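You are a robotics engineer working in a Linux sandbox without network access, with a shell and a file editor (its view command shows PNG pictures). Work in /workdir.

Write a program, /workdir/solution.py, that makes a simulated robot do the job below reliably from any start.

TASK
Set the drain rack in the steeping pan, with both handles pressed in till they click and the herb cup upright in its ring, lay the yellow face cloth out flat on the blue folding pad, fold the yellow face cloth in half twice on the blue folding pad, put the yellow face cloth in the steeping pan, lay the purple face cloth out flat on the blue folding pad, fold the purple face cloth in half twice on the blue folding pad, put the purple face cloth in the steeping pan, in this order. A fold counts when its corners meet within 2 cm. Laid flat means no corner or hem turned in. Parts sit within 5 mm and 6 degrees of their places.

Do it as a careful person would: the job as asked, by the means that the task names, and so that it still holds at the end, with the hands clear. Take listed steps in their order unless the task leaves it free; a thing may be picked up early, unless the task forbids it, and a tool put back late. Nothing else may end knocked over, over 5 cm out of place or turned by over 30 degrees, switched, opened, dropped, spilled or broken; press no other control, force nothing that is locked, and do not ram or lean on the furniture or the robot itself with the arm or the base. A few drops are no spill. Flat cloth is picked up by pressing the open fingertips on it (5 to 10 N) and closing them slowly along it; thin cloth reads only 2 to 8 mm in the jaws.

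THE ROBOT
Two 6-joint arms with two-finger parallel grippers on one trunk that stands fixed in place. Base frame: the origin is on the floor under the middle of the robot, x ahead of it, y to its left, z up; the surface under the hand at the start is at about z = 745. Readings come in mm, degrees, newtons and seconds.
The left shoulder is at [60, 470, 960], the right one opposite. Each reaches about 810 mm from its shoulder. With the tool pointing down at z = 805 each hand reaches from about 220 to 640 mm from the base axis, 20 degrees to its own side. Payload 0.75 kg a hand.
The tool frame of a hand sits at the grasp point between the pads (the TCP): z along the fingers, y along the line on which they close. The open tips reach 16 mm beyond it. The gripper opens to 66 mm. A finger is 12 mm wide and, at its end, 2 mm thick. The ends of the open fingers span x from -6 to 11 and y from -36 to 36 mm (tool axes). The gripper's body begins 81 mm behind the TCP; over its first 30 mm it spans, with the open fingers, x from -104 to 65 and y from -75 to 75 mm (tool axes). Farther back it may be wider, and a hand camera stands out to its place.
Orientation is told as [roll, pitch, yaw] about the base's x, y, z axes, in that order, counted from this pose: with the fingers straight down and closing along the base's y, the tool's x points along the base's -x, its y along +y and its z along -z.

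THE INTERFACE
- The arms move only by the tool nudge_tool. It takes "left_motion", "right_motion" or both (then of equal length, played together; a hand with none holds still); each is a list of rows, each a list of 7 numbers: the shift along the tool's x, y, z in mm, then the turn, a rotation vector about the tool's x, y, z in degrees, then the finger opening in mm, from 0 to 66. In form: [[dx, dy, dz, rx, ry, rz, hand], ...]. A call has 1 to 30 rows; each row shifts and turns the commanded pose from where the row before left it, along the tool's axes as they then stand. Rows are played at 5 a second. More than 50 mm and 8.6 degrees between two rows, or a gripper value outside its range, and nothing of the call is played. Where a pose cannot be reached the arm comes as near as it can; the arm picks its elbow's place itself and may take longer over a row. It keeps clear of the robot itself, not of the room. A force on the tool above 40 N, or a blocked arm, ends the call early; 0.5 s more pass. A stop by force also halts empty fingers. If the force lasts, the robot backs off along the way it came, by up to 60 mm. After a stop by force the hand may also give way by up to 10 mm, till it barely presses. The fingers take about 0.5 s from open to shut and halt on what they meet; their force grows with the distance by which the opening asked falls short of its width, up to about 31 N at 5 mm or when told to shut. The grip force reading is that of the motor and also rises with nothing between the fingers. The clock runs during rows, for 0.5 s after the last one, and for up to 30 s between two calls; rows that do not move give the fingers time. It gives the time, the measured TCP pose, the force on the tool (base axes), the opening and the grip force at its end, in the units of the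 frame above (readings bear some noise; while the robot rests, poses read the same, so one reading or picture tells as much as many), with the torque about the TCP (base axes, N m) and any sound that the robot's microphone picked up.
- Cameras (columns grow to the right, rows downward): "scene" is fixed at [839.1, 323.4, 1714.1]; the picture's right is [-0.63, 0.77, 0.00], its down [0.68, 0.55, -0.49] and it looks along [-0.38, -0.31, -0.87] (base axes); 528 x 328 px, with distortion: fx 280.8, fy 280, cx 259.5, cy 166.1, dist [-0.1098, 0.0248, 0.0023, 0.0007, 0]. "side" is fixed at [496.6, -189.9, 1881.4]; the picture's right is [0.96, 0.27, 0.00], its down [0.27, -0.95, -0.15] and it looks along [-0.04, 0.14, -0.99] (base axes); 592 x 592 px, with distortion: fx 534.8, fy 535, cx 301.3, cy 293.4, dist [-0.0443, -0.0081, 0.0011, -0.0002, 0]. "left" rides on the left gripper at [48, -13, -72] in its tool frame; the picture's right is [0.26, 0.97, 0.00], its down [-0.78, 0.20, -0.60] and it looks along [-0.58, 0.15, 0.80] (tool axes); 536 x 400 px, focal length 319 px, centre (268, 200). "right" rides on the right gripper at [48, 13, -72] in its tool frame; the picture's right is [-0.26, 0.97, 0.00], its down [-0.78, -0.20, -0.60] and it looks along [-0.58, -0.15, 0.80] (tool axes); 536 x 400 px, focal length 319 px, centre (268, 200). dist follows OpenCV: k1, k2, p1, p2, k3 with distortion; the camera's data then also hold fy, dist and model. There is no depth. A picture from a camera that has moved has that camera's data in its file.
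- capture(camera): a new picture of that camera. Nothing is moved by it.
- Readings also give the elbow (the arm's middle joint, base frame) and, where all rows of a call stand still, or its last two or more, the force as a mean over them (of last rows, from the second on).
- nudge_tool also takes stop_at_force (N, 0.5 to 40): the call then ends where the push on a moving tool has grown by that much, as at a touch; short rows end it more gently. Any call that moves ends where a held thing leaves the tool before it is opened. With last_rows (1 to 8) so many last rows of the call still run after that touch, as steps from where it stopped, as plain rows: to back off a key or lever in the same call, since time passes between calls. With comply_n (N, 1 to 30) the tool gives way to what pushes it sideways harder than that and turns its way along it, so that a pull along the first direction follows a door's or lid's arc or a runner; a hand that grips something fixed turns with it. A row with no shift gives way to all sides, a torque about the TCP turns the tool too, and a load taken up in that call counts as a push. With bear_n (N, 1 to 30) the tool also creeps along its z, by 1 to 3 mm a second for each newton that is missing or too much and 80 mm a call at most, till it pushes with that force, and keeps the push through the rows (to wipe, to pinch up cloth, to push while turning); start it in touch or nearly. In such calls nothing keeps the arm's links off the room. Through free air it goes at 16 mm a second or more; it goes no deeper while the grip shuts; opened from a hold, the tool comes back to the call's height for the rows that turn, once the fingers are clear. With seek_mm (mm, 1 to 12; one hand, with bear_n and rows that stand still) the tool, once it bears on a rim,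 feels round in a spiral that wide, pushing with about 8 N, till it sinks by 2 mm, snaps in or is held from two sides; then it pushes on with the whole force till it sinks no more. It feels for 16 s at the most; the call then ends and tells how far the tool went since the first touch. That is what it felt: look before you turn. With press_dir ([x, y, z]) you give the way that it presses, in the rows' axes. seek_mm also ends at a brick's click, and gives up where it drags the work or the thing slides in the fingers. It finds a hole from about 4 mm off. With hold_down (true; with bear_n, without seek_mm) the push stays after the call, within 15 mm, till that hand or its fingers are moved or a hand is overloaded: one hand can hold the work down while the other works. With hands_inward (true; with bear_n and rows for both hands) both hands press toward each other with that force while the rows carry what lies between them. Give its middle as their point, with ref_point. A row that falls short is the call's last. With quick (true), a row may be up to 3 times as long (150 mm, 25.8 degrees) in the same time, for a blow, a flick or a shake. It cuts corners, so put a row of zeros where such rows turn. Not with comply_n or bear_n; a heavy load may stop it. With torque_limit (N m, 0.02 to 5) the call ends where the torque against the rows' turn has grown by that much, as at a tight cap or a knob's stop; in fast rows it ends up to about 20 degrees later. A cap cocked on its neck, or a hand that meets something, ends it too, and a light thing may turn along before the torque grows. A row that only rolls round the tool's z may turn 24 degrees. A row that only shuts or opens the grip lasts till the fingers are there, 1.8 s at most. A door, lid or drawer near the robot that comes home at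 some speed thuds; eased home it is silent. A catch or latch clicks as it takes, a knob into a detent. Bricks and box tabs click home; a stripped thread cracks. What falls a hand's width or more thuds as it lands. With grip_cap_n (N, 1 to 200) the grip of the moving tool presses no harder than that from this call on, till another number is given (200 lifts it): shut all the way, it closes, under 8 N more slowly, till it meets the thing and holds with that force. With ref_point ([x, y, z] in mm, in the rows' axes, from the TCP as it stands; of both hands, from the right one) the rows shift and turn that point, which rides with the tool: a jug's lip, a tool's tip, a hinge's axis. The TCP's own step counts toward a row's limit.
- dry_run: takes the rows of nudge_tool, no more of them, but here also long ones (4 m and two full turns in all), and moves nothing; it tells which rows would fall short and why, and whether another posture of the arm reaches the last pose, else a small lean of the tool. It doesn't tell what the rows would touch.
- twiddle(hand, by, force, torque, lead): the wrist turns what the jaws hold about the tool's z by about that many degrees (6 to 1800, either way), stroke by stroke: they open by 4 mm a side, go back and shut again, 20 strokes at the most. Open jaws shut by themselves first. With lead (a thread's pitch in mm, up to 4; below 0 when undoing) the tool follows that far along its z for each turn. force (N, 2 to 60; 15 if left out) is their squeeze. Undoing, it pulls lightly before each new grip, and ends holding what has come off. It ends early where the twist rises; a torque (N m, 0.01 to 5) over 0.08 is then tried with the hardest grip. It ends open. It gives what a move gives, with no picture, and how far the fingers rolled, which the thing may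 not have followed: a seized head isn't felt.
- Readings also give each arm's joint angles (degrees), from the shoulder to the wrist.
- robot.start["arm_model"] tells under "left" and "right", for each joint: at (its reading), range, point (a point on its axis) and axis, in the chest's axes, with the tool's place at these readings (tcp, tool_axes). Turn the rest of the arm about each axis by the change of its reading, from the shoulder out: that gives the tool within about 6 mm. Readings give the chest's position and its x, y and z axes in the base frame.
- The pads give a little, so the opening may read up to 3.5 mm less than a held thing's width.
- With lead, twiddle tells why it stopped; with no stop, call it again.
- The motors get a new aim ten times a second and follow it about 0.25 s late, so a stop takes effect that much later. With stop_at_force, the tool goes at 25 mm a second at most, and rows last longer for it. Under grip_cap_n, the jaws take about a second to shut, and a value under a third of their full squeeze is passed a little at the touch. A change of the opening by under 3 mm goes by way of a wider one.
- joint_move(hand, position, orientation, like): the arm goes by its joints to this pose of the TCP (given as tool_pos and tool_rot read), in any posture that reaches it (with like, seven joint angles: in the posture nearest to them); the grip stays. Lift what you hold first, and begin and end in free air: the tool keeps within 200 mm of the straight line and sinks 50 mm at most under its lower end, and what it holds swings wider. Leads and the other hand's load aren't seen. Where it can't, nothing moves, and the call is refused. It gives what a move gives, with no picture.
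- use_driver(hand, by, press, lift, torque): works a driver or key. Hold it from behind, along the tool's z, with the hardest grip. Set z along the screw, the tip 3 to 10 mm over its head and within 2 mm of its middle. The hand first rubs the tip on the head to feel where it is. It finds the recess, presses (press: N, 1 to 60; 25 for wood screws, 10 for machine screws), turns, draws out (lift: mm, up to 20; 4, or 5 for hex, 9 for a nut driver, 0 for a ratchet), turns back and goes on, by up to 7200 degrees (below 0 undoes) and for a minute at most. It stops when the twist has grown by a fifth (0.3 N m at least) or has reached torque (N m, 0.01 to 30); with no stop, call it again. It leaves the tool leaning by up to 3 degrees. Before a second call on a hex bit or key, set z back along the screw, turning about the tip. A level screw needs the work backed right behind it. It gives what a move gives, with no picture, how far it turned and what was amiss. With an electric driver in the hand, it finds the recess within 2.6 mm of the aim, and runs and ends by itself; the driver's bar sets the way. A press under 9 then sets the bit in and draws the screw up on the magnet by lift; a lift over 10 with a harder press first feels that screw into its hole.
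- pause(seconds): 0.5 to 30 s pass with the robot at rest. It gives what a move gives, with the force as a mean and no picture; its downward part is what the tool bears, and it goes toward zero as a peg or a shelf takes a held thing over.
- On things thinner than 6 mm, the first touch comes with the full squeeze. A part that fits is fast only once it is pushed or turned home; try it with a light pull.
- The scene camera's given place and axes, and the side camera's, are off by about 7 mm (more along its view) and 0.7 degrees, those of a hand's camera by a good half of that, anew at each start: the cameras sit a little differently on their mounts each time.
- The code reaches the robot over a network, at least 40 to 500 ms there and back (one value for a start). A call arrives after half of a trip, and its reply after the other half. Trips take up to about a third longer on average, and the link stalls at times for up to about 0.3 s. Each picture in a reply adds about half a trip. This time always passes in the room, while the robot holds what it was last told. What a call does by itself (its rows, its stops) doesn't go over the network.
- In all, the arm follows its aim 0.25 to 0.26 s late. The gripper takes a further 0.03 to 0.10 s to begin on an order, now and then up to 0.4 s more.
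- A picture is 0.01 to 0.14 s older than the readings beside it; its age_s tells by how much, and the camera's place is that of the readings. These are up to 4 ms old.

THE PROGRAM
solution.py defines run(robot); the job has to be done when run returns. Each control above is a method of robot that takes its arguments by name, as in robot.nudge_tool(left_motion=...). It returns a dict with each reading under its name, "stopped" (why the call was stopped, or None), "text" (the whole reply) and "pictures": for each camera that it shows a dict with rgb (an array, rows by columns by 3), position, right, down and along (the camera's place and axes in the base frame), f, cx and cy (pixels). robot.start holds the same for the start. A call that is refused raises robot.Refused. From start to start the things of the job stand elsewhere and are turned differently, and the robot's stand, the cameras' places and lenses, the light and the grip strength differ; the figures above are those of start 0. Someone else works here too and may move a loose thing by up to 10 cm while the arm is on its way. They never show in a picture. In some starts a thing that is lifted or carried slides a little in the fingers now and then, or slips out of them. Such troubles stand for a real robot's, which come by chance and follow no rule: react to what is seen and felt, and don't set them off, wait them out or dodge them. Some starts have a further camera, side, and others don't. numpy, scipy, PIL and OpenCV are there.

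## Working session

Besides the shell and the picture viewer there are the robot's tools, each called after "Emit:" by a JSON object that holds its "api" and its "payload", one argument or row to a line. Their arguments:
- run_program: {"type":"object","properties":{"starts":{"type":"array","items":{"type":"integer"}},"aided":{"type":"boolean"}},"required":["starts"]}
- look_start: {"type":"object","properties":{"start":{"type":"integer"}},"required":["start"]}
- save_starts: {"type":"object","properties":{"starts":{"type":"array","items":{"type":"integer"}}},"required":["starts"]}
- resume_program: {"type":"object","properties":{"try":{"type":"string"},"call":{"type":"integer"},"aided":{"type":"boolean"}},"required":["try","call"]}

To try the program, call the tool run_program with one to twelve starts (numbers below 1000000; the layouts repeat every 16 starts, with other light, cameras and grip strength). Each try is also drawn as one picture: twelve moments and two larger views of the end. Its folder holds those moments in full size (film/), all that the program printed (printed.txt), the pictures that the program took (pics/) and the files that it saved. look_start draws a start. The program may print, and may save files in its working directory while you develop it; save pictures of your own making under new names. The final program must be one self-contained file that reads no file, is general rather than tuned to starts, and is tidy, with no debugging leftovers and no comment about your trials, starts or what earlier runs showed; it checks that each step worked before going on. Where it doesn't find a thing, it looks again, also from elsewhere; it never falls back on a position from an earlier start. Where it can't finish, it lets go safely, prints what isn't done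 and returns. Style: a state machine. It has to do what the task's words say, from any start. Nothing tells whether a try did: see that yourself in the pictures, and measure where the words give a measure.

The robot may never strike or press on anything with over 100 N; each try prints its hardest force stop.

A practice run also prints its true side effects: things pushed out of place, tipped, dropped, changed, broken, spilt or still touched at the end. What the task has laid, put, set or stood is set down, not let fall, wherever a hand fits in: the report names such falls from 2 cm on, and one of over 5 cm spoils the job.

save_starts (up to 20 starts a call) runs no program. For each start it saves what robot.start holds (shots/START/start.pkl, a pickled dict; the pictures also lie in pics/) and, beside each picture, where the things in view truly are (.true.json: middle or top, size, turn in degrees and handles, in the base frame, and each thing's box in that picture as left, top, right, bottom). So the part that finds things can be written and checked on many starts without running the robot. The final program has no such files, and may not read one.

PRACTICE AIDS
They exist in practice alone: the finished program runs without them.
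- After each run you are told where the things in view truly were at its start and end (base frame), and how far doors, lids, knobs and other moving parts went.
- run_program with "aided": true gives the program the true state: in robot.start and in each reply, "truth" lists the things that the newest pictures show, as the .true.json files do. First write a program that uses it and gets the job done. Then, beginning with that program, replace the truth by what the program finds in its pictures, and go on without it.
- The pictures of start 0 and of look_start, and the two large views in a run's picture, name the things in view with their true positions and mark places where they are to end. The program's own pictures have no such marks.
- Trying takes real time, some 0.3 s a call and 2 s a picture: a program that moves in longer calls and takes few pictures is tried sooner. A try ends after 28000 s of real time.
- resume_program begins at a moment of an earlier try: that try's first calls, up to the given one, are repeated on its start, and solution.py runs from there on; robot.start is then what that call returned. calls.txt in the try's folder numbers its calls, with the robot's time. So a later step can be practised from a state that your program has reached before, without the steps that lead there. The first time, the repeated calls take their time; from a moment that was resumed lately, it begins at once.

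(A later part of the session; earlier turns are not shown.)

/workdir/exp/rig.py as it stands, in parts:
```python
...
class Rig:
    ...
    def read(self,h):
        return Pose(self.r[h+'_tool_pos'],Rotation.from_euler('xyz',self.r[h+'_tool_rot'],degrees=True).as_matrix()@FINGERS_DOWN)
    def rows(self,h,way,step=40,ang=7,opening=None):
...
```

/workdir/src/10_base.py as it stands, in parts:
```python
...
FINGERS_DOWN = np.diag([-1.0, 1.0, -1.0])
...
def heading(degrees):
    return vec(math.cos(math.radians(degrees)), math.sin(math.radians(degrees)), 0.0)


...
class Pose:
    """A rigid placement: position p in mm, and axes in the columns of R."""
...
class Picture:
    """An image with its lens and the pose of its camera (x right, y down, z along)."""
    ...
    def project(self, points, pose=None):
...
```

Emit:
{"api": "run_program", "payload": {
  "starts": [0,5,10,15],
  "aided": true
}}

```text
start 0: the program ran to its end; ended at 124 s after 91 calls; force stops 0; side effects: none; picture: runs/004_start0/film.png
truly, at the start (base frame, mm): drain rack middle [526.0, 46.0, 765.0], turned -60.0 degrees; herb cup middle [312.0, -481.0, 774.0], turned 107.0 degrees; lifting handle middle [356.0, -207.0, 778.0], turned 152.0 degrees; lifting handle middle [312.0, -378.0, 778.0], turned 94.0 degrees; face cloth middle [409.0, 358.0, 769.0], its own corners [[385.0, 430.0, 748.0], [337.0, 342.0, 749.0], [484.0, 290.0, 748.0], [389.0, 449.0, 789.0]], 25% lying open; blue folding pad top [495.0, 5.0, 749.0], turned 90.0 degrees; pan top [545.0, -330.0, 749.0], turned -90.0 degrees; face cloth middle [676.0, 386.0, 767.0], its own corners [[699.0, 387.0, 748.0], [670.0, 303.0, 784.0], [753.0, 466.0, 748.0], [652.0, 498.0, 748.0]], 33% lying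 open; steeping pan middle [545.0, -330.0, 770.0], turned -90.0 degrees
truly, at the end (base frame, mm): drain rack middle [526.0, 46.0, 765.0], turned -60.0 degrees; herb cup middle [312.0, -481.0, 774.0], turned 107.0 degrees; lifting handle middle [356.0, -207.0, 778.0], turned 152.0 degrees; lifting handle middle [312.0, -378.0, 778.0], turned 94.0 degrees; face cloth middle [409.0, 358.0, 769.0], its own corners [[385.0, 430.0, 748.0], [337.0, 342.0, 749.0], [484.0, 290.0, 748.0], [389.0, 449.0, 789.0]], 25% lying open; blue folding pad top [495.0, 5.0, 749.0], turned 90.0 degrees; pan top [545.0, -330.0, 749.0], turned -90.0 degrees; face cloth middle [676.0, 386.0, 767.0], its own corners [[699.0, 387.0, 748.0], [670.0, 303.0, 784.0], [753.0, 466.0, 748.0], [652.0, 498.0, 748.0]], 33% lying open; steeping pan middle [545.0, -330.0, 770.0], turned -90.0 degrees
 -89.8, 935.9] cmd=[371.9 -91.1 946.5] rot=[6.5, -18.2, 36.3] F=[10.1, 12.9, -3.2] open=65.9 ff=0.0 []
[25]  t=36.0 right pos=[253.5, 10.8, 895.0] cmd=[252.6  13.8 892.7] rot=[17.2, -35.1, 5.5] F=[-1.9, -14.1, 0.2] open=65.9 ff=0.1 []
[27]  t=39.0 right pos=[406.5, -9.7, 877.1] cmd=[407.6  -7.1 875.4] rot=[-1.0, -25.2, 53.8] F=[-10.2, -15.3, -0.2] open=65.9 ff=0.1 []
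[29]  t=42.1 right pos=[257.5, -12.1, 924.6] cmd=[255.3 -14.1 936.5] rot=[14.8, -25.7, 4.0] F=[5.5, 15.3, -2.8] open=65.9 ff=0.0 []
[31]  t=44.5 right pos=[387.6, 19.6, 929.7] cmd=[391.3  18.2 929. ] rot=[9.8, -10.9, 11.0] F=[-13.4, -19.1, -3.1] open=65.9 ff=0.0 []
[52]  t=70.9 left pos=[448.7, 63.4, 934.1] cmd=[448.5  61.3 929.2] rot=[-0.4, -5.4, -17.5] F=[-15.6, 17.4, -4.0] open=66.1 ff=0.0 []
[54]  t=74.1 left pos=[439.3, 154.2, 979.3] cmd=[437.8 157.  988.8] rot=[-0.8, -2.1, -64.0] F=[14.8, -12.4, 1.0] open=66.1 ff=0.0 []
[56]  t=77.5 left pos=[382.7, 70.0, 966.7] cmd=[382.5  68.8 962.6] rot=[-0.6, -1.6, -5.8] F=[-11.7, 15.2, -4.8] open=66.1 ff=0.2 []
[58]  t=81.2 left pos=[416.1, 119.7, 961.5] cmd=[416.4 121.6 972.9] rot=[2.8, -3.8, -72.7] F=[13.5, -13.4, 1.1] open=66.1 ff=0.0 []
[60]  t=83.6 left pos=[425.3, 143.1, 957.2] cmd=[424.2 146.1 956.3] rot=[1.0, -2.1, -49.1] F=[5.4, -5.1, 1.8] open=66.1 ff=0.0 []
[62]  t=86.4 left pos=[380.5, 148.0, 884.8] cmd=[380.3 150.  890.9] rot=[-14.4, -34.6, -34.8] F=[10.3, -8.0, -5.6] open=66.1 ff=0.1 []
[64]  t=89.4 left pos=[416.6, 116.9, 963.9] cmd=[417.1 115.1 959.8] rot=[3.0, -4.4, -67.9] F=[-10.9, 11.3, -3.4] open=66.1 ff=0.0 []
[66]  t=91.6 left pos=[408.3, 124.9, 892.8] cmd=[409.1 124.5 902.8] rot=[8.6, -13.2, -84.1] F=[10.8, -11.8, -2.1] open=66.1 ff=0.0 []
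[68]  t=94.7 left pos=[354.7, 65.6, 991.8] cmd=[353.3  63.6 989.6] rot=[0.6, -9.1, -38.5] F=[-8.8, 14.7, -5.6] open=66.1 ff=0.1 []
[70]  t=97.4 left pos=[325.2, 142.8, 906.7] cmd=[323.  141.8 911.8] rot=[23.5, -22.9, -59.7] F=[6.7, -11.4, -3.0] open=66.1 ff=0.0 []
[72]  t=100.1 left pos=[382.5, 82.8, 999.0] cmd=[384.2  81.  997. ] rot=[1.8, -5.6, -47.9] F=[-11.1, 12.3, -4.8] open=66.1 ff=0.0 []
[74]  t=103.3 left pos=[457.7, 271.4, 921.2] cmd=[457.7 274.6 929.3] rot=[17.3, -17.5, -94.8] F=[13.7, -5.8, -1.9] open=66.1 ff=0.1 []
[76]  t=105.5 left pos=[393.7, 204.1, 911.9] cmd=[393.4 202.  916.4] rot=[6.7, -24.3, -83.5] F=[12.0, -6.8, -2.3] open=66.1 ff=0.0 []
[78]  t=108.7 left pos=[397.1, 112.5, 937.0] cmd=[397.  110.9 932.6] rot=[-0.9, -11.5, -37.8] F=[-9.6, 11.0, -3.0] open=66.1 ff=0.0 []

start 5: the program ran to its end; ended at 91 s after 91 calls; force stops 0; side effects: none; picture: runs/004_start5/film.png
truly, at the start (base frame, mm): drain rack middle [495.0, -19.0, 765.0], turned -170.0 degrees; herb cup middle [335.0, -359.0, 774.0], turned 25.0 degrees; lifting handle middle [438.0, -505.0, 778.0], turned -41.0 degrees; lifting handle middle [319.0, -211.0, 778.0], turned 40.0 degrees; face cloth middle [377.0, 390.0, 770.0], its own corners [[334.0, 445.0, 748.0], [365.0, 339.0, 748.0], [476.0, 351.0, 751.0], [317.0, 459.0, 752.0]], 26% lying open; blue folding pad top [495.0, 5.0, 749.0], turned 90.0 degrees; pan top [545.0, -330.0, 749.0], turned -90.0 degrees; face cloth middle [692.0, 393.0, 765.0], its own corners [[720.0, 381.0, 748.0], [682.0, 299.0, 784.0], [776.0, 481.0, 748.0], [682.0, 503.0, 748.0]], 34% lying open
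truly, at the end (base frame, mm): drain rack middle [495.0, -19.0, 765.0], turned -170.0 degrees; herb cup middle [335.0, -359.0, 774.0], turned 25.0 degrees; lifting handle middle [438.0, -505.0, 778.0], turned -41.0 degrees; lifting handle middle [319.0, -211.0, 778.0], turned 40.0 degrees; face cloth middle [377.0, 390.0, 770.0], its own corners [[334.0, 445.0, 748.0], [365.0, 339.0, 748.0], [476.0, 351.0, 751.0], [317.0, 459.0, 752.0]], 26% lying open; blue folding pad top [495.0, 5.0, 749.0], turned 90.0 degrees; pan top [545.0, -330.0, 749.0], turned -90.0 degrees; face cloth middle [692.0, 393.0, 765.0], its own corners [[720.0, 381.0, 748.0], [682.0, 299.0, 784.0], [776.0, 481.0, 748.0], [682.0, 503.0, 748.0]], 34% lying open; steeping pan middle [545.0, -330.0, 770.0], turned -90.0 degrees
.0, -79.2, 982.6] cmd=[385.8 -76.5 979.5] rot=[1.0, -4.5, 37.2] F=[-12.6, -15.8, -6.3] open=66.0 ff=0.0 []
[25]  t=24.2 right pos=[350.7, -23.1, 892.1] cmd=[348.4 -23.8 883.4] rot=[7.5, -27.5, 3.1] F=[2.5, 3.0, 5.9] open=66.0 ff=0.0 []
[27]  t=27.3 right pos=[418.0, -165.0, 873.8] cmd=[ 420.4 -166.1  883.8] rot=[-8.3, -21.1, 83.9] F=[5.7, 5.7, -6.4] open=66.0 ff=0.0 []
[29]  t=28.8 right pos=[398.0, -187.2, 861.8] cmd=[ 398.9 -190.2  867.6] rot=[-22.1, -31.8, 95.8] F=[12.0, 8.0, -5.5] open=66.0 ff=0.1 []
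[31]  t=32.3 right pos=[309.8, -76.7, 910.7] cmd=[309.2 -73.5 907.7] rot=[19.2, -20.7, -4.7] F=[-6.4, -13.3, -1.8] open=66.0 ff=0.0 []
[52]  t=51.9 left pos=[392.6, 113.5, 942.5] cmd=[393.5 111.3 937.5] rot=[7.1, -19.4, -77.6] F=[-7.8, 8.6, -0.2] open=66.1 ff=0.1 []
[54]  t=53.7 left pos=[257.9, 153.0, 869.3] cmd=[255.  154.2 872.6] rot=[17.0, -34.6, -62.2] F=[4.8, -11.0, -7.1] open=66.1 ff=0.1 []
[56]  t=55.7 left pos=[357.5, 128.6, 989.9] cmd=[358.7 127.5 986.3] rot=[3.2, -7.8, -57.9] F=[-10.2, 11.1, -4.3] open=66.1 ff=0.1 []
[58]  t=57.2 left pos=[374.6, 114.3, 886.5] cmd=[372.9 117.  876.3] rot=[-0.8, -25.6, -49.8] F=[-0.2, -2.3, 4.6] open=66.1 ff=0.0 []
[60]  t=58.9 left pos=[422.0, 34.9, 925.1] cmd=[420.6  32.2 922.1] rot=[-3.0, -8.1, -45.7] F=[-12.3, 14.6, -1.7] open=66.1 ff=0.0 []
[62]  t=61.1 left pos=[464.9, 82.1, 906.0] cmd=[466.   82.4 922.6] rot=[9.4, -9.5, -85.5] F=[16.8, -17.3, -0.9] open=66.1 ff=0.1 []
[64]  t=63.2 left pos=[273.3, 125.6, 910.1] cmd=[270.1 124.7 915.6] rot=[16.0, -24.7, -69.6] F=[5.2, -12.5, -1.6] open=66.1 ff=0.1 []
[66]  t=66.5 left pos=[326.7, -10.1, 887.7] cmd=[325.2 -12.2 883.5] rot=[-28.1, -30.5, 20.5] F=[-3.3, 14.4, 2.4] open=66.1 ff=0.0 []
[68]  t=70.6 left pos=[441.1, 109.4, 922.3] cmd=[442.5 110.3 918.3] rot=[10.4, -11.1, -100.0] F=[-12.2, 11.4, -1.6] open=66.1 ff=0.0 []
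[70]  t=72.8 left pos=[408.5, 93.3, 993.2] cmd=[406.8  92.  988.8] rot=[0.1, -3.6, -64.3] F=[-15.0, 16.7, -6.7] open=66.1 ff=0.0 []
[72]  t=74.2 left pos=[386.5, 56.3, 981.2] cmd=[385.4  56.6 972.9] rot=[3.7, -6.1, -72.5] F=[1.7, -2.1, 5.8] open=66.1 ff=0.1 []
[74]  t=75.9 left pos=[394.4, 78.1, 964.4] cmd=[393.2  81.1 956.3] rot=[0.9, -3.0, -48.6] F=[0.0, 0.1, 3.0] open=66.1 ff=0.1 []
[76]  t=78.0 left pos=[350.5, 84.9, 881.1] cmd=[349.3  85.  890.9] rot=[-13.6, -34.3, -34.4] F=[9.1, -10.3, -5.1] open=66.1 ff=0.0 []
[78]  t=80.4 left pos=[386.2, 51.3, 963.4] cmd=[386.1  50.1 959.8] rot=[2.9, -4.6, -67.9] F=[-11.7, 16.1, -3.3] open=66.1 ff=0.0 []

start 10: the program ran to its end; ended at 88 s after 91 calls; force stops 0; side effects: none; picture: runs/004_start10/film.png
truly, at the start (base frame, mm): drain rack middle [490.0, 86.0, 765.0], turned -64.0 degrees; herb cup middle [290.0, -399.0, 774.0], turned -92.0 degrees; lifting handle middle [418.0, -122.0, 782.0], turned 97.0 degrees; lifting handle middle [276.0, -317.0, 778.0], turned 0.0 degrees; face cloth middle [334.0, 428.0, 767.0], its own corners [[317.0, 503.0, 748.0], [275.0, 410.0, 748.0], [410.0, 365.0, 748.0], [375.0, 509.0, 774.0]], 27% lying open; blue folding pad top [445.0, 55.0, 749.0], turned 90.0 degrees; pan top [495.0, -280.0, 749.0], turned -90.0 degrees; face cloth middle [527.0, 419.0, 765.0], its own corners [[560.0, 419.0, 750.0], [487.0, 339.0, 748.0], [606.0, 483.0, 791.0], [517.0, 561.0, 752.0]], 30% lying open; steeping pan middle [495.0, -280.0, 770.0], turned -90.0 degrees
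truly, at the end (base frame, mm): drain rack middle [490.0, 86.0, 765.0], turned -64.0 degrees; herb cup middle [290.0, -399.0, 774.0], turned -92.0 degrees; lifting handle middle [418.0, -122.0, 782.0], turned 97.0 degrees; lifting handle middle [276.0, -317.0, 778.0], turned 0.0 degrees; face cloth middle [334.0, 428.0, 767.0], its own corners [[317.0, 503.0, 748.0], [275.0, 410.0, 748.0], [410.0, 365.0, 748.0], [375.0, 509.0, 774.0]], 27% lying open; blue folding pad top [445.0, 55.0, 749.0], turned 90.0 degrees; pan top [495.0, -280.0, 749.0], turned -90.0 degrees; face cloth middle [527.0, 419.0, 765.0], its own corners [[560.0, 419.0, 750.0], [487.0, 339.0, 748.0], [606.0, 483.0, 791.0], [517.0, 561.0, 752.0]], 30% lying open; steeping pan middle [495.0, -280.0, 770.0], turned -90.0 degrees
7.1, 876.4] cmd=[371.6  32.9 875.4] rot=[-1.3, -24.5, 53.7] F=[-9.6, -15.8, 0.4] open=66.1 ff=0.0 []
[25]  t=27.7 right pos=[400.3, -175.6, 868.3] cmd=[ 401.9 -175.1  874.1] rot=[-14.1, -35.2, 81.6] F=[11.2, 9.8, -5.6] open=66.1 ff=0.1 []
[27]  t=30.0 right pos=[353.1, -13.5, 954.0] cmd=[354.6  -9.7 949.7] rot=[-4.6, -11.3, 38.7] F=[-10.1, -18.9, -5.1] open=66.1 ff=0.1 []
[29]  t=31.7 right pos=[318.9, 2.2, 900.7] cmd=[319.    5.7 912. ] rot=[7.7, -13.7, 18.3] F=[10.9, 18.6, -1.4] open=66.1 ff=0.0 []
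[31]  t=33.1 right pos=[310.7, -15.2, 977.0] cmd=[312.8 -12.4 990.3] rot=[-0.7, -7.5, 31.2] F=[-1.0, -3.1, -8.8] open=66.1 ff=0.1 []
[52]  t=50.7 left pos=[285.9, 185.9, 915.2] cmd=[287.  181.8 911.8] rot=[23.5, -24.2, -59.7] F=[-5.4, 10.8, -0.1] open=66.1 ff=0.0 []
[54]  t=52.6 left pos=[346.5, 119.7, 997.9] cmd=[348.2 121.  997. ] rot=[1.7, -5.5, -48.1] F=[-11.7, 13.1, -6.4] open=66.1 ff=0.1 []
[56]  t=54.9 left pos=[422.5, 309.3, 926.1] cmd=[421.7 314.6 929.3] rot=[18.0, -17.7, -94.9] F=[11.7, -4.8, 1.6] open=66.1 ff=0.0 []
[58]  t=56.4 left pos=[360.8, 243.4, 912.2] cmd=[357.4 242.  916.4] rot=[6.5, -24.2, -83.4] F=[14.2, -6.8, -0.7] open=66.1 ff=0.1 []
[60]  t=58.8 left pos=[361.0, 153.3, 935.2] cmd=[361.  150.9 932.6] rot=[-0.9, -11.3, -37.6] F=[-9.8, 11.8, -3.6] open=66.1 ff=0.2 []
[62]  t=60.3 left pos=[288.4, 172.3, 936.7] cmd=[286.6 173.9 940.1] rot=[4.9, -23.7, -36.0] F=[6.6, -11.9, 0.7] open=66.1 ff=0.1 []
[64]  t=62.4 left pos=[354.5, 33.8, 869.0] cmd=[356.6  30.6 868.3] rot=[-3.0, -14.5, -1.1] F=[-10.2, 16.7, -1.6] open=66.1 ff=0.0 []
[66]  t=63.9 left pos=[363.1, 133.4, 896.8] cmd=[365.1 135.6 905.8] rot=[-4.2, -8.8, -16.4] F=[11.2, -12.2, -1.1] open=66.1 ff=0.0 []
[68]  t=65.2 left pos=[360.8, 115.6, 943.8] cmd=[361.7 112.8 942.2] rot=[-0.1, -8.2, -24.7] F=[-9.6, 14.5, -3.4] open=66.1 ff=0.1 []
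[70]  t=67.7 left pos=[402.2, 209.6, 985.2] cmd=[401.2 211.5 993.1] rot=[2.4, -7.6, -77.1] F=[12.5, -10.1, 0.7] open=66.1 ff=0.0 []
[72]  t=69.4 left pos=[375.5, 118.0, 958.9] cmd=[375.9 114.2 957.6] rot=[1.3, -6.8, -50.7] F=[-10.9, 15.1, -4.9] open=66.1 ff=0.0 []
[74]  t=72.5 left pos=[321.4, 50.8, 923.3] cmd=[320.3  48.2 919.7] rot=[-20.4, -27.1, 25.8] F=[-3.4, 11.4, 0.7] open=66.1 ff=0.1 []
[76]  t=75.4 left pos=[354.1, 163.2, 949.0] cmd=[356.6 162.1 960.4] rot=[1.0, -5.4, -42.1] F=[-3.7, 4.3, -7.2] open=66.1 ff=0.0 []
[78]  t=76.9 left pos=[338.2, 159.9, 921.3] cmd=[336.4 160.  929. ] rot=[-0.1, -7.1, -27.4] F=[12.6, -12.1, -0.4] open=66.1 ff=0.0 []

start 15: the program ran to its end; ended at 120 s after 91 calls; force stops 0; side effects: none; picture: runs/004_start15/film.png
truly, at the start (base frame, mm): drain rack middle [424.0, 49.0, 765.0], turned 173.0 degrees; herb cup middle [308.0, -393.0, 774.0], turned 81.0 degrees; lifting handle middle [412.0, -147.0, 782.0], turned 129.0 degrees; lifting handle middle [300.0, -280.0, 778.0], turned -45.0 degrees; face cloth middle [418.0, 383.0, 771.0], its own corners [[401.0, 454.0, 748.0], [349.0, 374.0, 750.0], [488.0, 284.0, 748.0], [410.0, 470.0, 791.0]], 24% lying open; blue folding pad top [495.0, 5.0, 749.0], turned 90.0 degrees; pan top [545.0, -330.0, 749.0], turned -90.0 degrees; face cloth middle [651.0, 405.0, 766.0], its own corners [[685.0, 407.0, 748.0], [617.0, 325.0, 749.0], [639.0, 499.0, 776.0], [648.0, 545.0, 751.0]], 26% lying open; steeping pan middle [545.0, -330.0, 770.0], turned -90.0 degrees
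truly, at the end (base frame, mm): drain rack middle [424.0, 49.0, 765.0], turned 173.0 degrees; herb cup middle [308.0, -393.0, 774.0], turned 81.0 degrees; lifting handle middle [412.0, -147.0, 782.0], turned 129.0 degrees; lifting handle middle [300.0, -280.0, 778.0], turned -45.0 degrees; face cloth middle [418.0, 383.0, 771.0], its own corners [[401.0, 454.0, 748.0], [349.0, 374.0, 750.0], [488.0, 284.0, 748.0], [410.0, 470.0, 791.0]], 24% lying open; blue folding pad top [495.0, 5.0, 749.0], turned 90.0 degrees; pan top [545.0, -330.0, 749.0], turned -90.0 degrees; face cloth middle [651.0, 405.0, 766.0], its own corners [[685.0, 407.0, 748.0], [617.0, 325.0, 749.0], [639.0, 499.0, 776.0], [648.0, 545.0, 751.0]], 26% lying open; steeping pan middle [545.0, -330.0, 770.0], turned -90.0 degrees
8.4, -122.0, 861.3] cmd=[ 327.9 -122.2  867.6] rot=[-22.8, -31.0, 96.0] F=[8.3, 8.7, -5.9] open=65.8 ff=0.1 []
[25]  t=32.9 right pos=[271.9, -92.0, 938.3] cmd=[269.9 -88.1 946.5] rot=[5.8, -18.1, 36.9] F=[0.3, -1.1, -6.4] open=65.8 ff=0.0 []
[27]  t=34.8 right pos=[308.1, -9.8, 879.0] cmd=[305.6  -4.1 875.4] rot=[-0.9, -24.7, 53.3] F=[-3.9, -11.5, 0.9] open=65.8 ff=0.1 []
[29]  t=37.6 right pos=[404.1, -74.1, 922.7] cmd=[405.6 -71.4 918.9] rot=[-3.4, -7.8, 92.9] F=[-12.7, -11.4, -2.1] open=65.8 ff=0.0 []
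[31]  t=41.8 right pos=[341.9, 34.2, 938.1] cmd=[341.   35.8 934.5] rot=[10.9, -10.8, -5.2] F=[-8.2, -18.4, -2.0] open=65.8 ff=0.0 []
[52]  t=65.4 left pos=[256.7, 61.6, 884.5] cmd=[254.2  55.8 883.5] rot=[-27.6, -30.2, 20.5] F=[-2.5, 13.4, 1.9] open=65.9 ff=0.0 []
[54]  t=69.9 left pos=[368.7, 179.6, 920.3] cmd=[371.5 178.3 918.3] rot=[10.4, -10.8, -99.8] F=[-11.0, 9.4, -2.2] open=65.9 ff=0.0 []
[56]  t=73.7 left pos=[348.3, 67.7, 932.5] cmd=[346.5  64.3 929.2] rot=[-0.3, -5.5, -17.8] F=[-10.5, 16.3, -3.3] open=65.9 ff=0.0 []
[58]  t=76.5 left pos=[336.8, 156.5, 981.6] cmd=[335.8 160.  988.8] rot=[0.0, -2.3, -63.9] F=[11.4, -13.8, -0.5] open=65.9 ff=0.1 []
[60]  t=79.8 left pos=[279.4, 74.1, 964.8] cmd=[280.5  71.8 962.6] rot=[-0.2, -1.7, -5.3] F=[-7.2, 13.9, -3.3] open=65.9 ff=0.1 []
[62]  t=83.2 left pos=[315.1, 123.9, 964.4] cmd=[314.4 124.6 972.9] rot=[3.5, -3.9, -72.8] F=[9.8, -15.3, 2.5] open=65.9 ff=0.0 []
[64]  t=85.5 left pos=[323.3, 146.7, 954.5] cmd=[322.2 149.1 956.3] rot=[1.2, -1.8, -48.9] F=[7.5, -10.2, 2.6] open=65.9 ff=0.0 []
[66]  t=88.1 left pos=[278.6, 152.0, 885.6] cmd=[278.3 153.  890.9] rot=[-13.8, -34.8, -34.2] F=[8.9, -10.9, -4.0] open=65.9 ff=0.0 []
[68]  t=90.8 left pos=[312.2, 120.7, 961.7] cmd=[315.1 118.1 959.8] rot=[3.3, -4.4, -67.8] F=[-9.5, 13.0, -4.0] open=65.9 ff=0.2 []
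[70]  t=94.4 left pos=[291.5, -31.7, 955.8] cmd=[291.9 -34.1 955.1] rot=[-4.3, -11.3, 6.5] F=[-9.5, 24.0, -6.7] open=65.9 ff=0.1 []
[72]  t=98.3 left pos=[307.2, 126.7, 896.5] cmd=[307.1 127.5 902.8] rot=[9.2, -13.2, -84.2] F=[9.5, -12.9, -2.0] open=65.9 ff=0.1 []
[74]  t=101.1 left pos=[251.6, 70.5, 990.7] cmd=[251.3  66.6 989.6] rot=[1.1, -9.2, -38.6] F=[-5.8, 14.5, -5.4] open=65.9 ff=0.0 []
[76]  t=102.9 left pos=[279.4, 86.5, 996.8] cmd=[282.2  84.  997. ] rot=[1.9, -5.8, -47.5] F=[-8.4, 14.1, -5.5] open=65.9 ff=0.0 []
[78]  t=105.6 left pos=[355.5, 276.1, 924.7] cmd=[355.7 277.6 929.3] rot=[17.9, -17.2, -94.7] F=[12.5, -8.1, 0.4] open=65.9 ff=0.1 []
```

```bash
cd /workdir; ls -lat --time-style=full-iso runs/*/log.pkl runs/*/solution.py
```

```text
-rw-r--r-- 1 agent agent 29475453 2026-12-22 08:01:02.645412888 +0000 runs/004_start15/log.pkl
-rw-r--r-- 1 agent agent 29477531 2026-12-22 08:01:02.521412894 +0000 runs/004_start0/log.pkl
-rw-r--r-- 1 agent agent 29477982 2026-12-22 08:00:48.817413509 +0000 runs/004_start5/log.pkl
-rw-r--r-- 1 agent agent 29478006 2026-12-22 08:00:44.777413691 +0000 runs/004_start10/log.pkl
-rw-r--r-- 1 agent agent     8107 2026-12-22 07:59:39.801394849 +0000 runs/004_start15/solution.py
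-rw-r--r-- 1 agent agent     8107 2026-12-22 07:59:39.408295182 +0000 runs/004_start5/solution.py
-rw-r--r-- 1 agent agent     8107 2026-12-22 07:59:38.433752948 +0000 runs/004_start0/solution.py
-rw-r--r-- 1 agent agent     8107 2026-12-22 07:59:37.759763159 +0000 runs/004_start10/solution.py
-rw-r--r-- 1 agent agent     1121 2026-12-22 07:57:42.377942232 +0000 runs/003_start0/solution.py
```

```bash
cd /workdir; df -h . | tail -1; cat > dev.py <<'EOF'
import pickle,cv2,numpy as np,glob,json,sys
exec(open('/workdir/src/10_base.py').read())
def sheet(ims,path='/workdir/tmp/a.png',cols=3,w=536,labels=None):
    out=[]
    h=max(int(round(i.shape[0]*w/i.shape[1])) for i in ims)
    h=min(h,w)
    for k,im in enumerate(ims):
        if im.ndim==2: im=cv2.cvtColor(im.astype(np.uint8),cv2.COLOR_GRAY2RGB)
        s=min(w/im.shape[1],h/im.shape[0])
        im=cv2.resize(im,None,fx=s,fy=s,interpolation=cv2.INTER_AREA if s<1 else cv2.INTER_CUBIC)
        c=np.zeros((h,w,3),np.uint8); c[:min(h,im.shape[0]),:min(w,im.shape[1])]=im[:h,:w,::-1]
        cv2.putText(c,str(labels[k] if labels is not None else k),(4,16),0,0.5,(0,0,255),2 if w>400 else 1); out.append(c)
    while len(out)%cols: out.append(np.zeros_like(out[0]))
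    cv2.imwrite(path,np.vstack([np.hstack(out[i:i+cols]) for i in range(0,len(out),cols)]))
def load(p): return pickle.load(open(glob.glob(f'/workdir/runs/{p}/log.pkl')[-1],'rb'))
def tool(r,h): return Pose(r[h+'_tool_pos'],Rotation.from_euler('xyz',r[h+'_tool_rot'],degrees=True).as_matrix()@FINGERS_DOWN)
np.set_printoptions(precision=2,suppress=True,linewidth=180)
EOF
python3 -c "
from dev import *
L=load('004_start0'); print([(i,e['cam'],e['tag']) for i,e in enumerate(L)])
sheet([L[i]['pic']['rgb'] for i in (2,4,7,10,18,20,22,23,24)])
"
```

```text
/dev/vda        252G  1.7G   80G   3% /
[(0, 'scene', ''), (1, 'side', ''), (2, 'right', 'park'), (3, 'right', 'rack'), (4, 'right', 'rack'), (5, 'right', 'rack'), (6, 'right', 'rack'), (7, 'right', 'rack'), (8, 'right', 'rack'), (9, 'right', 'rack'), (10, 'right', 'rack'), (11, 'right', 'rack'), (12, 'right', 'rack'), (13, 'right', 'rack'), (14, 'right', 'rack'), (15, 'right', 'rack'), (16, 'right', 'rack'), (17, 'right', 'grip'), (18, 'right', 'grip'), (19, 'right', 'grip'), (20, 'right', 'grip'), (21, 'right', 'grip'), (22, 'right', 'pan'), (23, 'right', 'pan'), (24, 'right', 'pan'), (25, 'left', 'park'), (26, 'left', 'rack'), (27, 'left', 'rack'), (28, 'left', 'rack'), (29, 'left', 'rack'), (30, 'left', 'rack'), (31, 'left', 'rack'), (32, 'left', 'rack'), (33, 'left', 'rack'), (34, 'left', 'rack'), (35, 'left', 'rack'), (36, 'left', 'rack'), (37, 'left', 'rack'), (38, 'left', 'rack'), (39, 'left', 'rack'), (40, 'left', 'grip'), (41, 'left', 'grip'), (42, 'left', 'grip'), (43, 'left', 'grip'), (44, 'left', 'grip')]
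```

View /workdir/tmp/a.png

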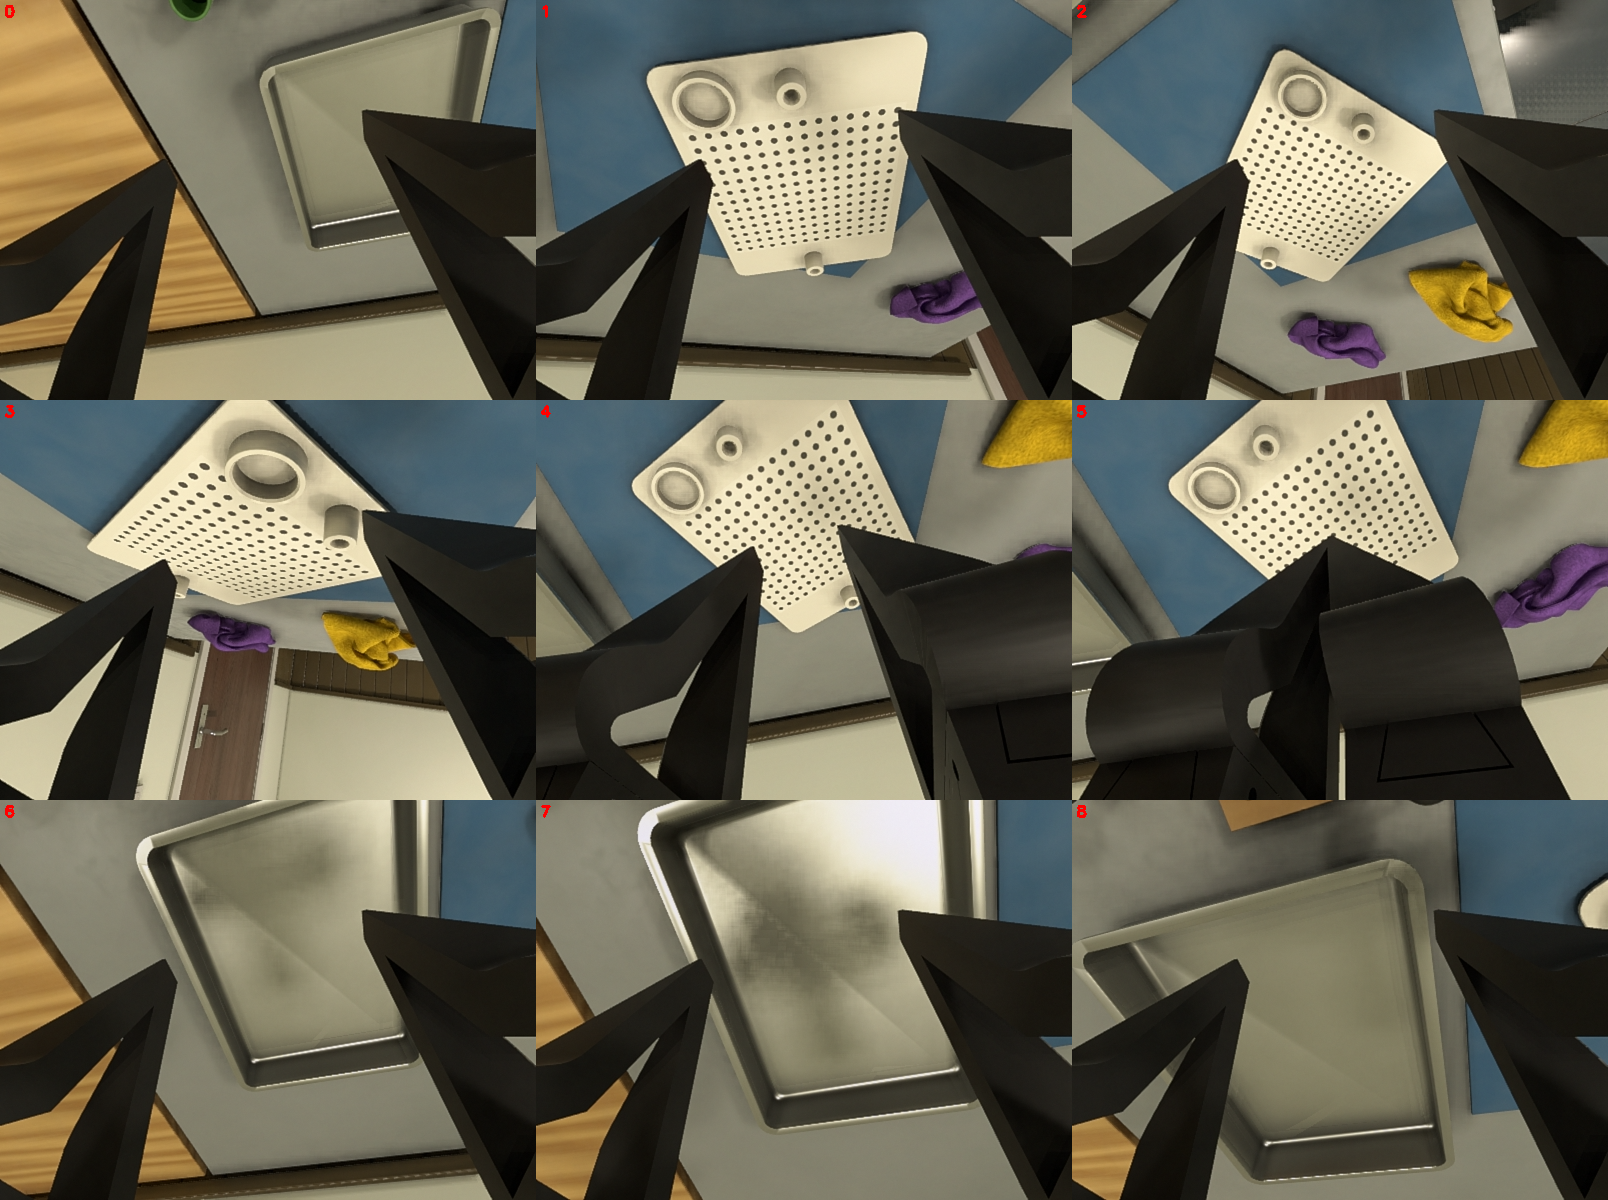

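```bash
cd /workdir; cat > tmp/rk.py <<'EOF'
from dev import *
def topview(pic,origin,yaw,z,half=(140,180),res=0.5):
    xs=np.arange(-half[0],half[0],res); ys=np.arange(-half[1],half[1],res)
    X,Y=np.meshgrid(xs,ys)
    P=origin[None,None,:2]+X[...,None]*heading(yaw)[:2]+Y[...,None]*heading(yaw+90)[:2]
    uv=pic.project(np.dstack([P,np.full(X.shape,z)])).astype(np.float32)
    return cv2.remap(pic.rgb,uv[...,0],uv[...,1],cv2.INTER_CUBIC)
if __name__=='__main__':
    ims=[]
    for s in (0,10):
        L=load(f'004_start{s}')
        t=[t for t in L[1]['truth'] if t['name']=='drain rack'][0]
        im=topview(Picture(L[1]['pic']),np.array(t['centre']),t['yaw'],763)
        for x in (-105,0,105): cv2.line(im,(280+2*x,0),(280+2*x,720),(255,0,0),1)
        for y in (-145,0,145): cv2.line(im,(0,360+2*y),(560,360+2*y),(255,0,0),1)
        ims.append(im)
    t=[t for t in L[1]['truth'] if t['name']=='steeping pan'][0]
    im=topview(Picture(L[1]['pic']),np.array(t['centre']),t['yaw'],795)
    for x in (-110,0,110): cv2.line(im,(280+2*x,0),(280+2*x,720),(255,0,0),1)
    for y in (-150,0,150): cv2.line(im,(0,360+2*y),(560,360+2*y),(255,0,0),1)
    ims.append(im)
    cv2.imwrite('tmp/a.png',np.hstack(ims)[:,:,::-1])
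EOF
PYTHONPATH=. python3 tmp/rk.py
```

```text
Traceback (most recent call last):
  File "/workdir/tmp/rk.py", line 1, in <module>
    from dev import *
  File "/workdir/dev.py", line 1, in <module>
    import pickle,cv2,numpy as np,glob,json,sys
ModuleNotFoundError: No module named 'cv2'
```

View /workdir/tmp/a.png

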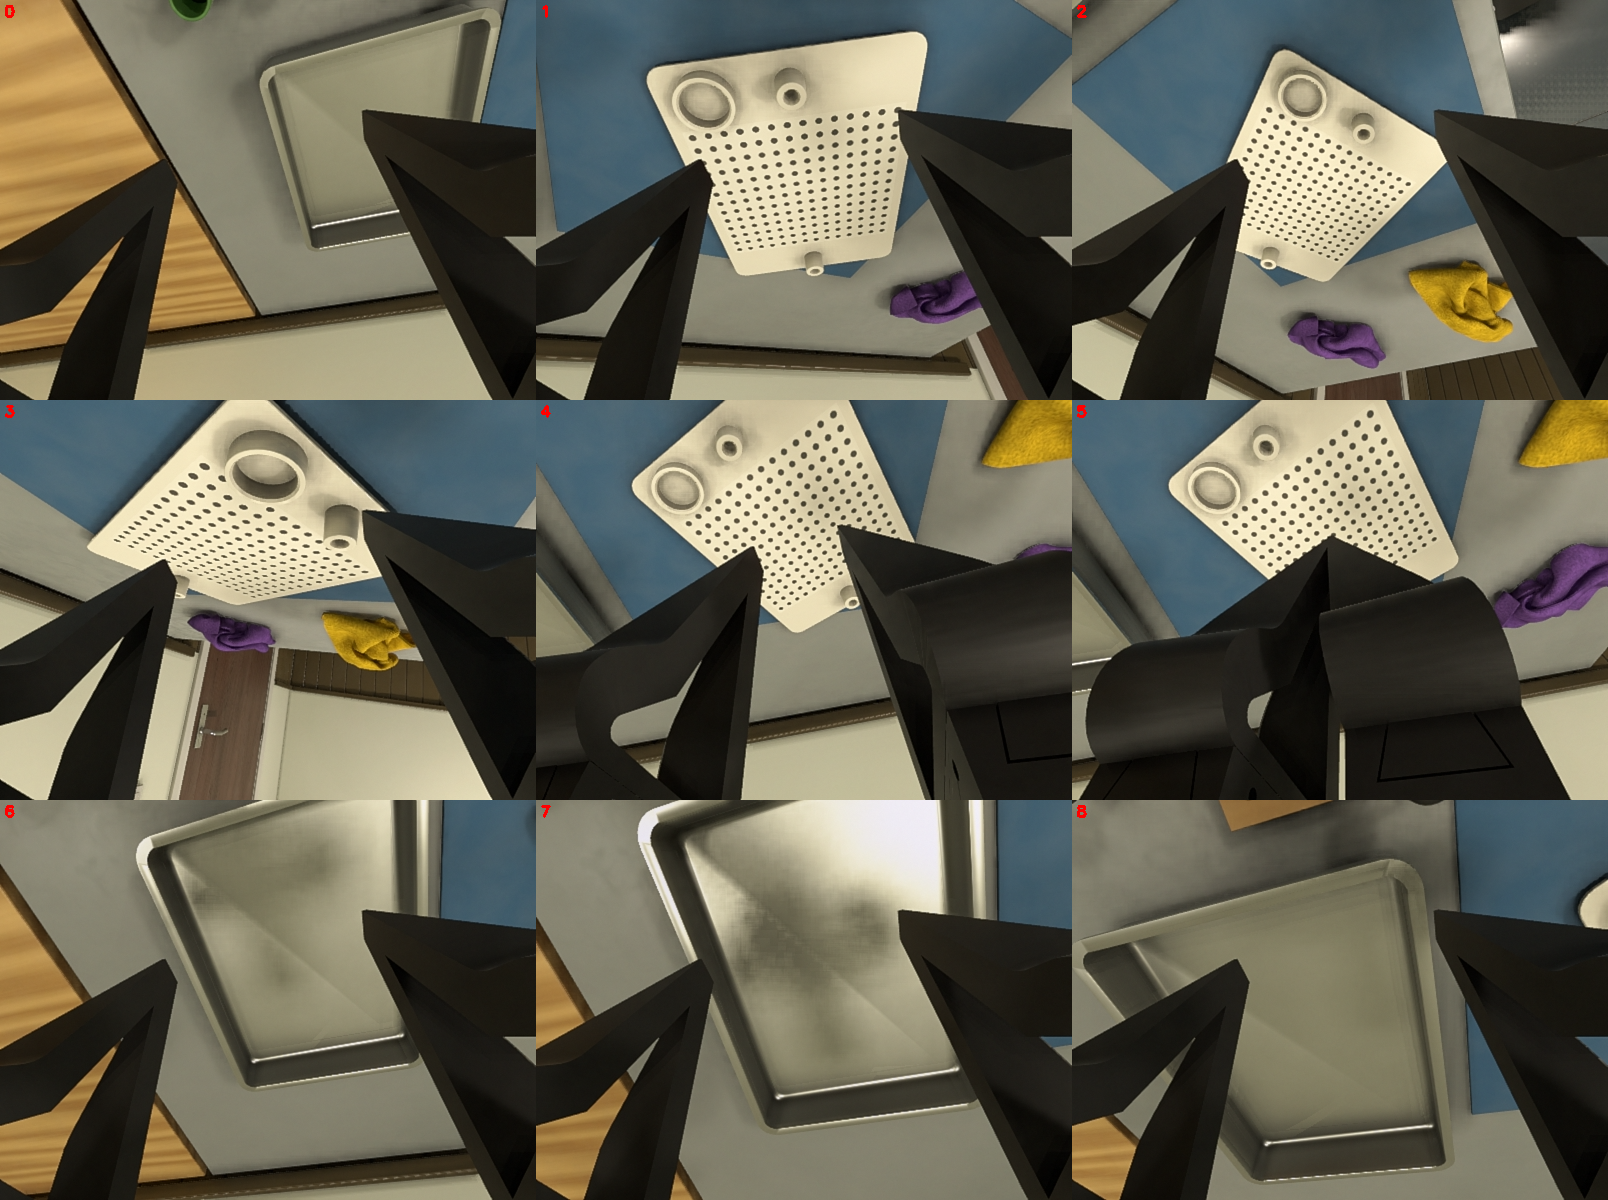

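```bash
cd /workdir; echo $PYTHONPATH; cat > py <<'EOF'
#!/bin/bash
PYTHONPATH=/workdir:/workdir/tmp:$PYTHONPATH exec python3 "$@"
EOF
chmod +x py; rm -f tmp/a.png; ./py tmp/rk.py
```

```text
(no output)
```

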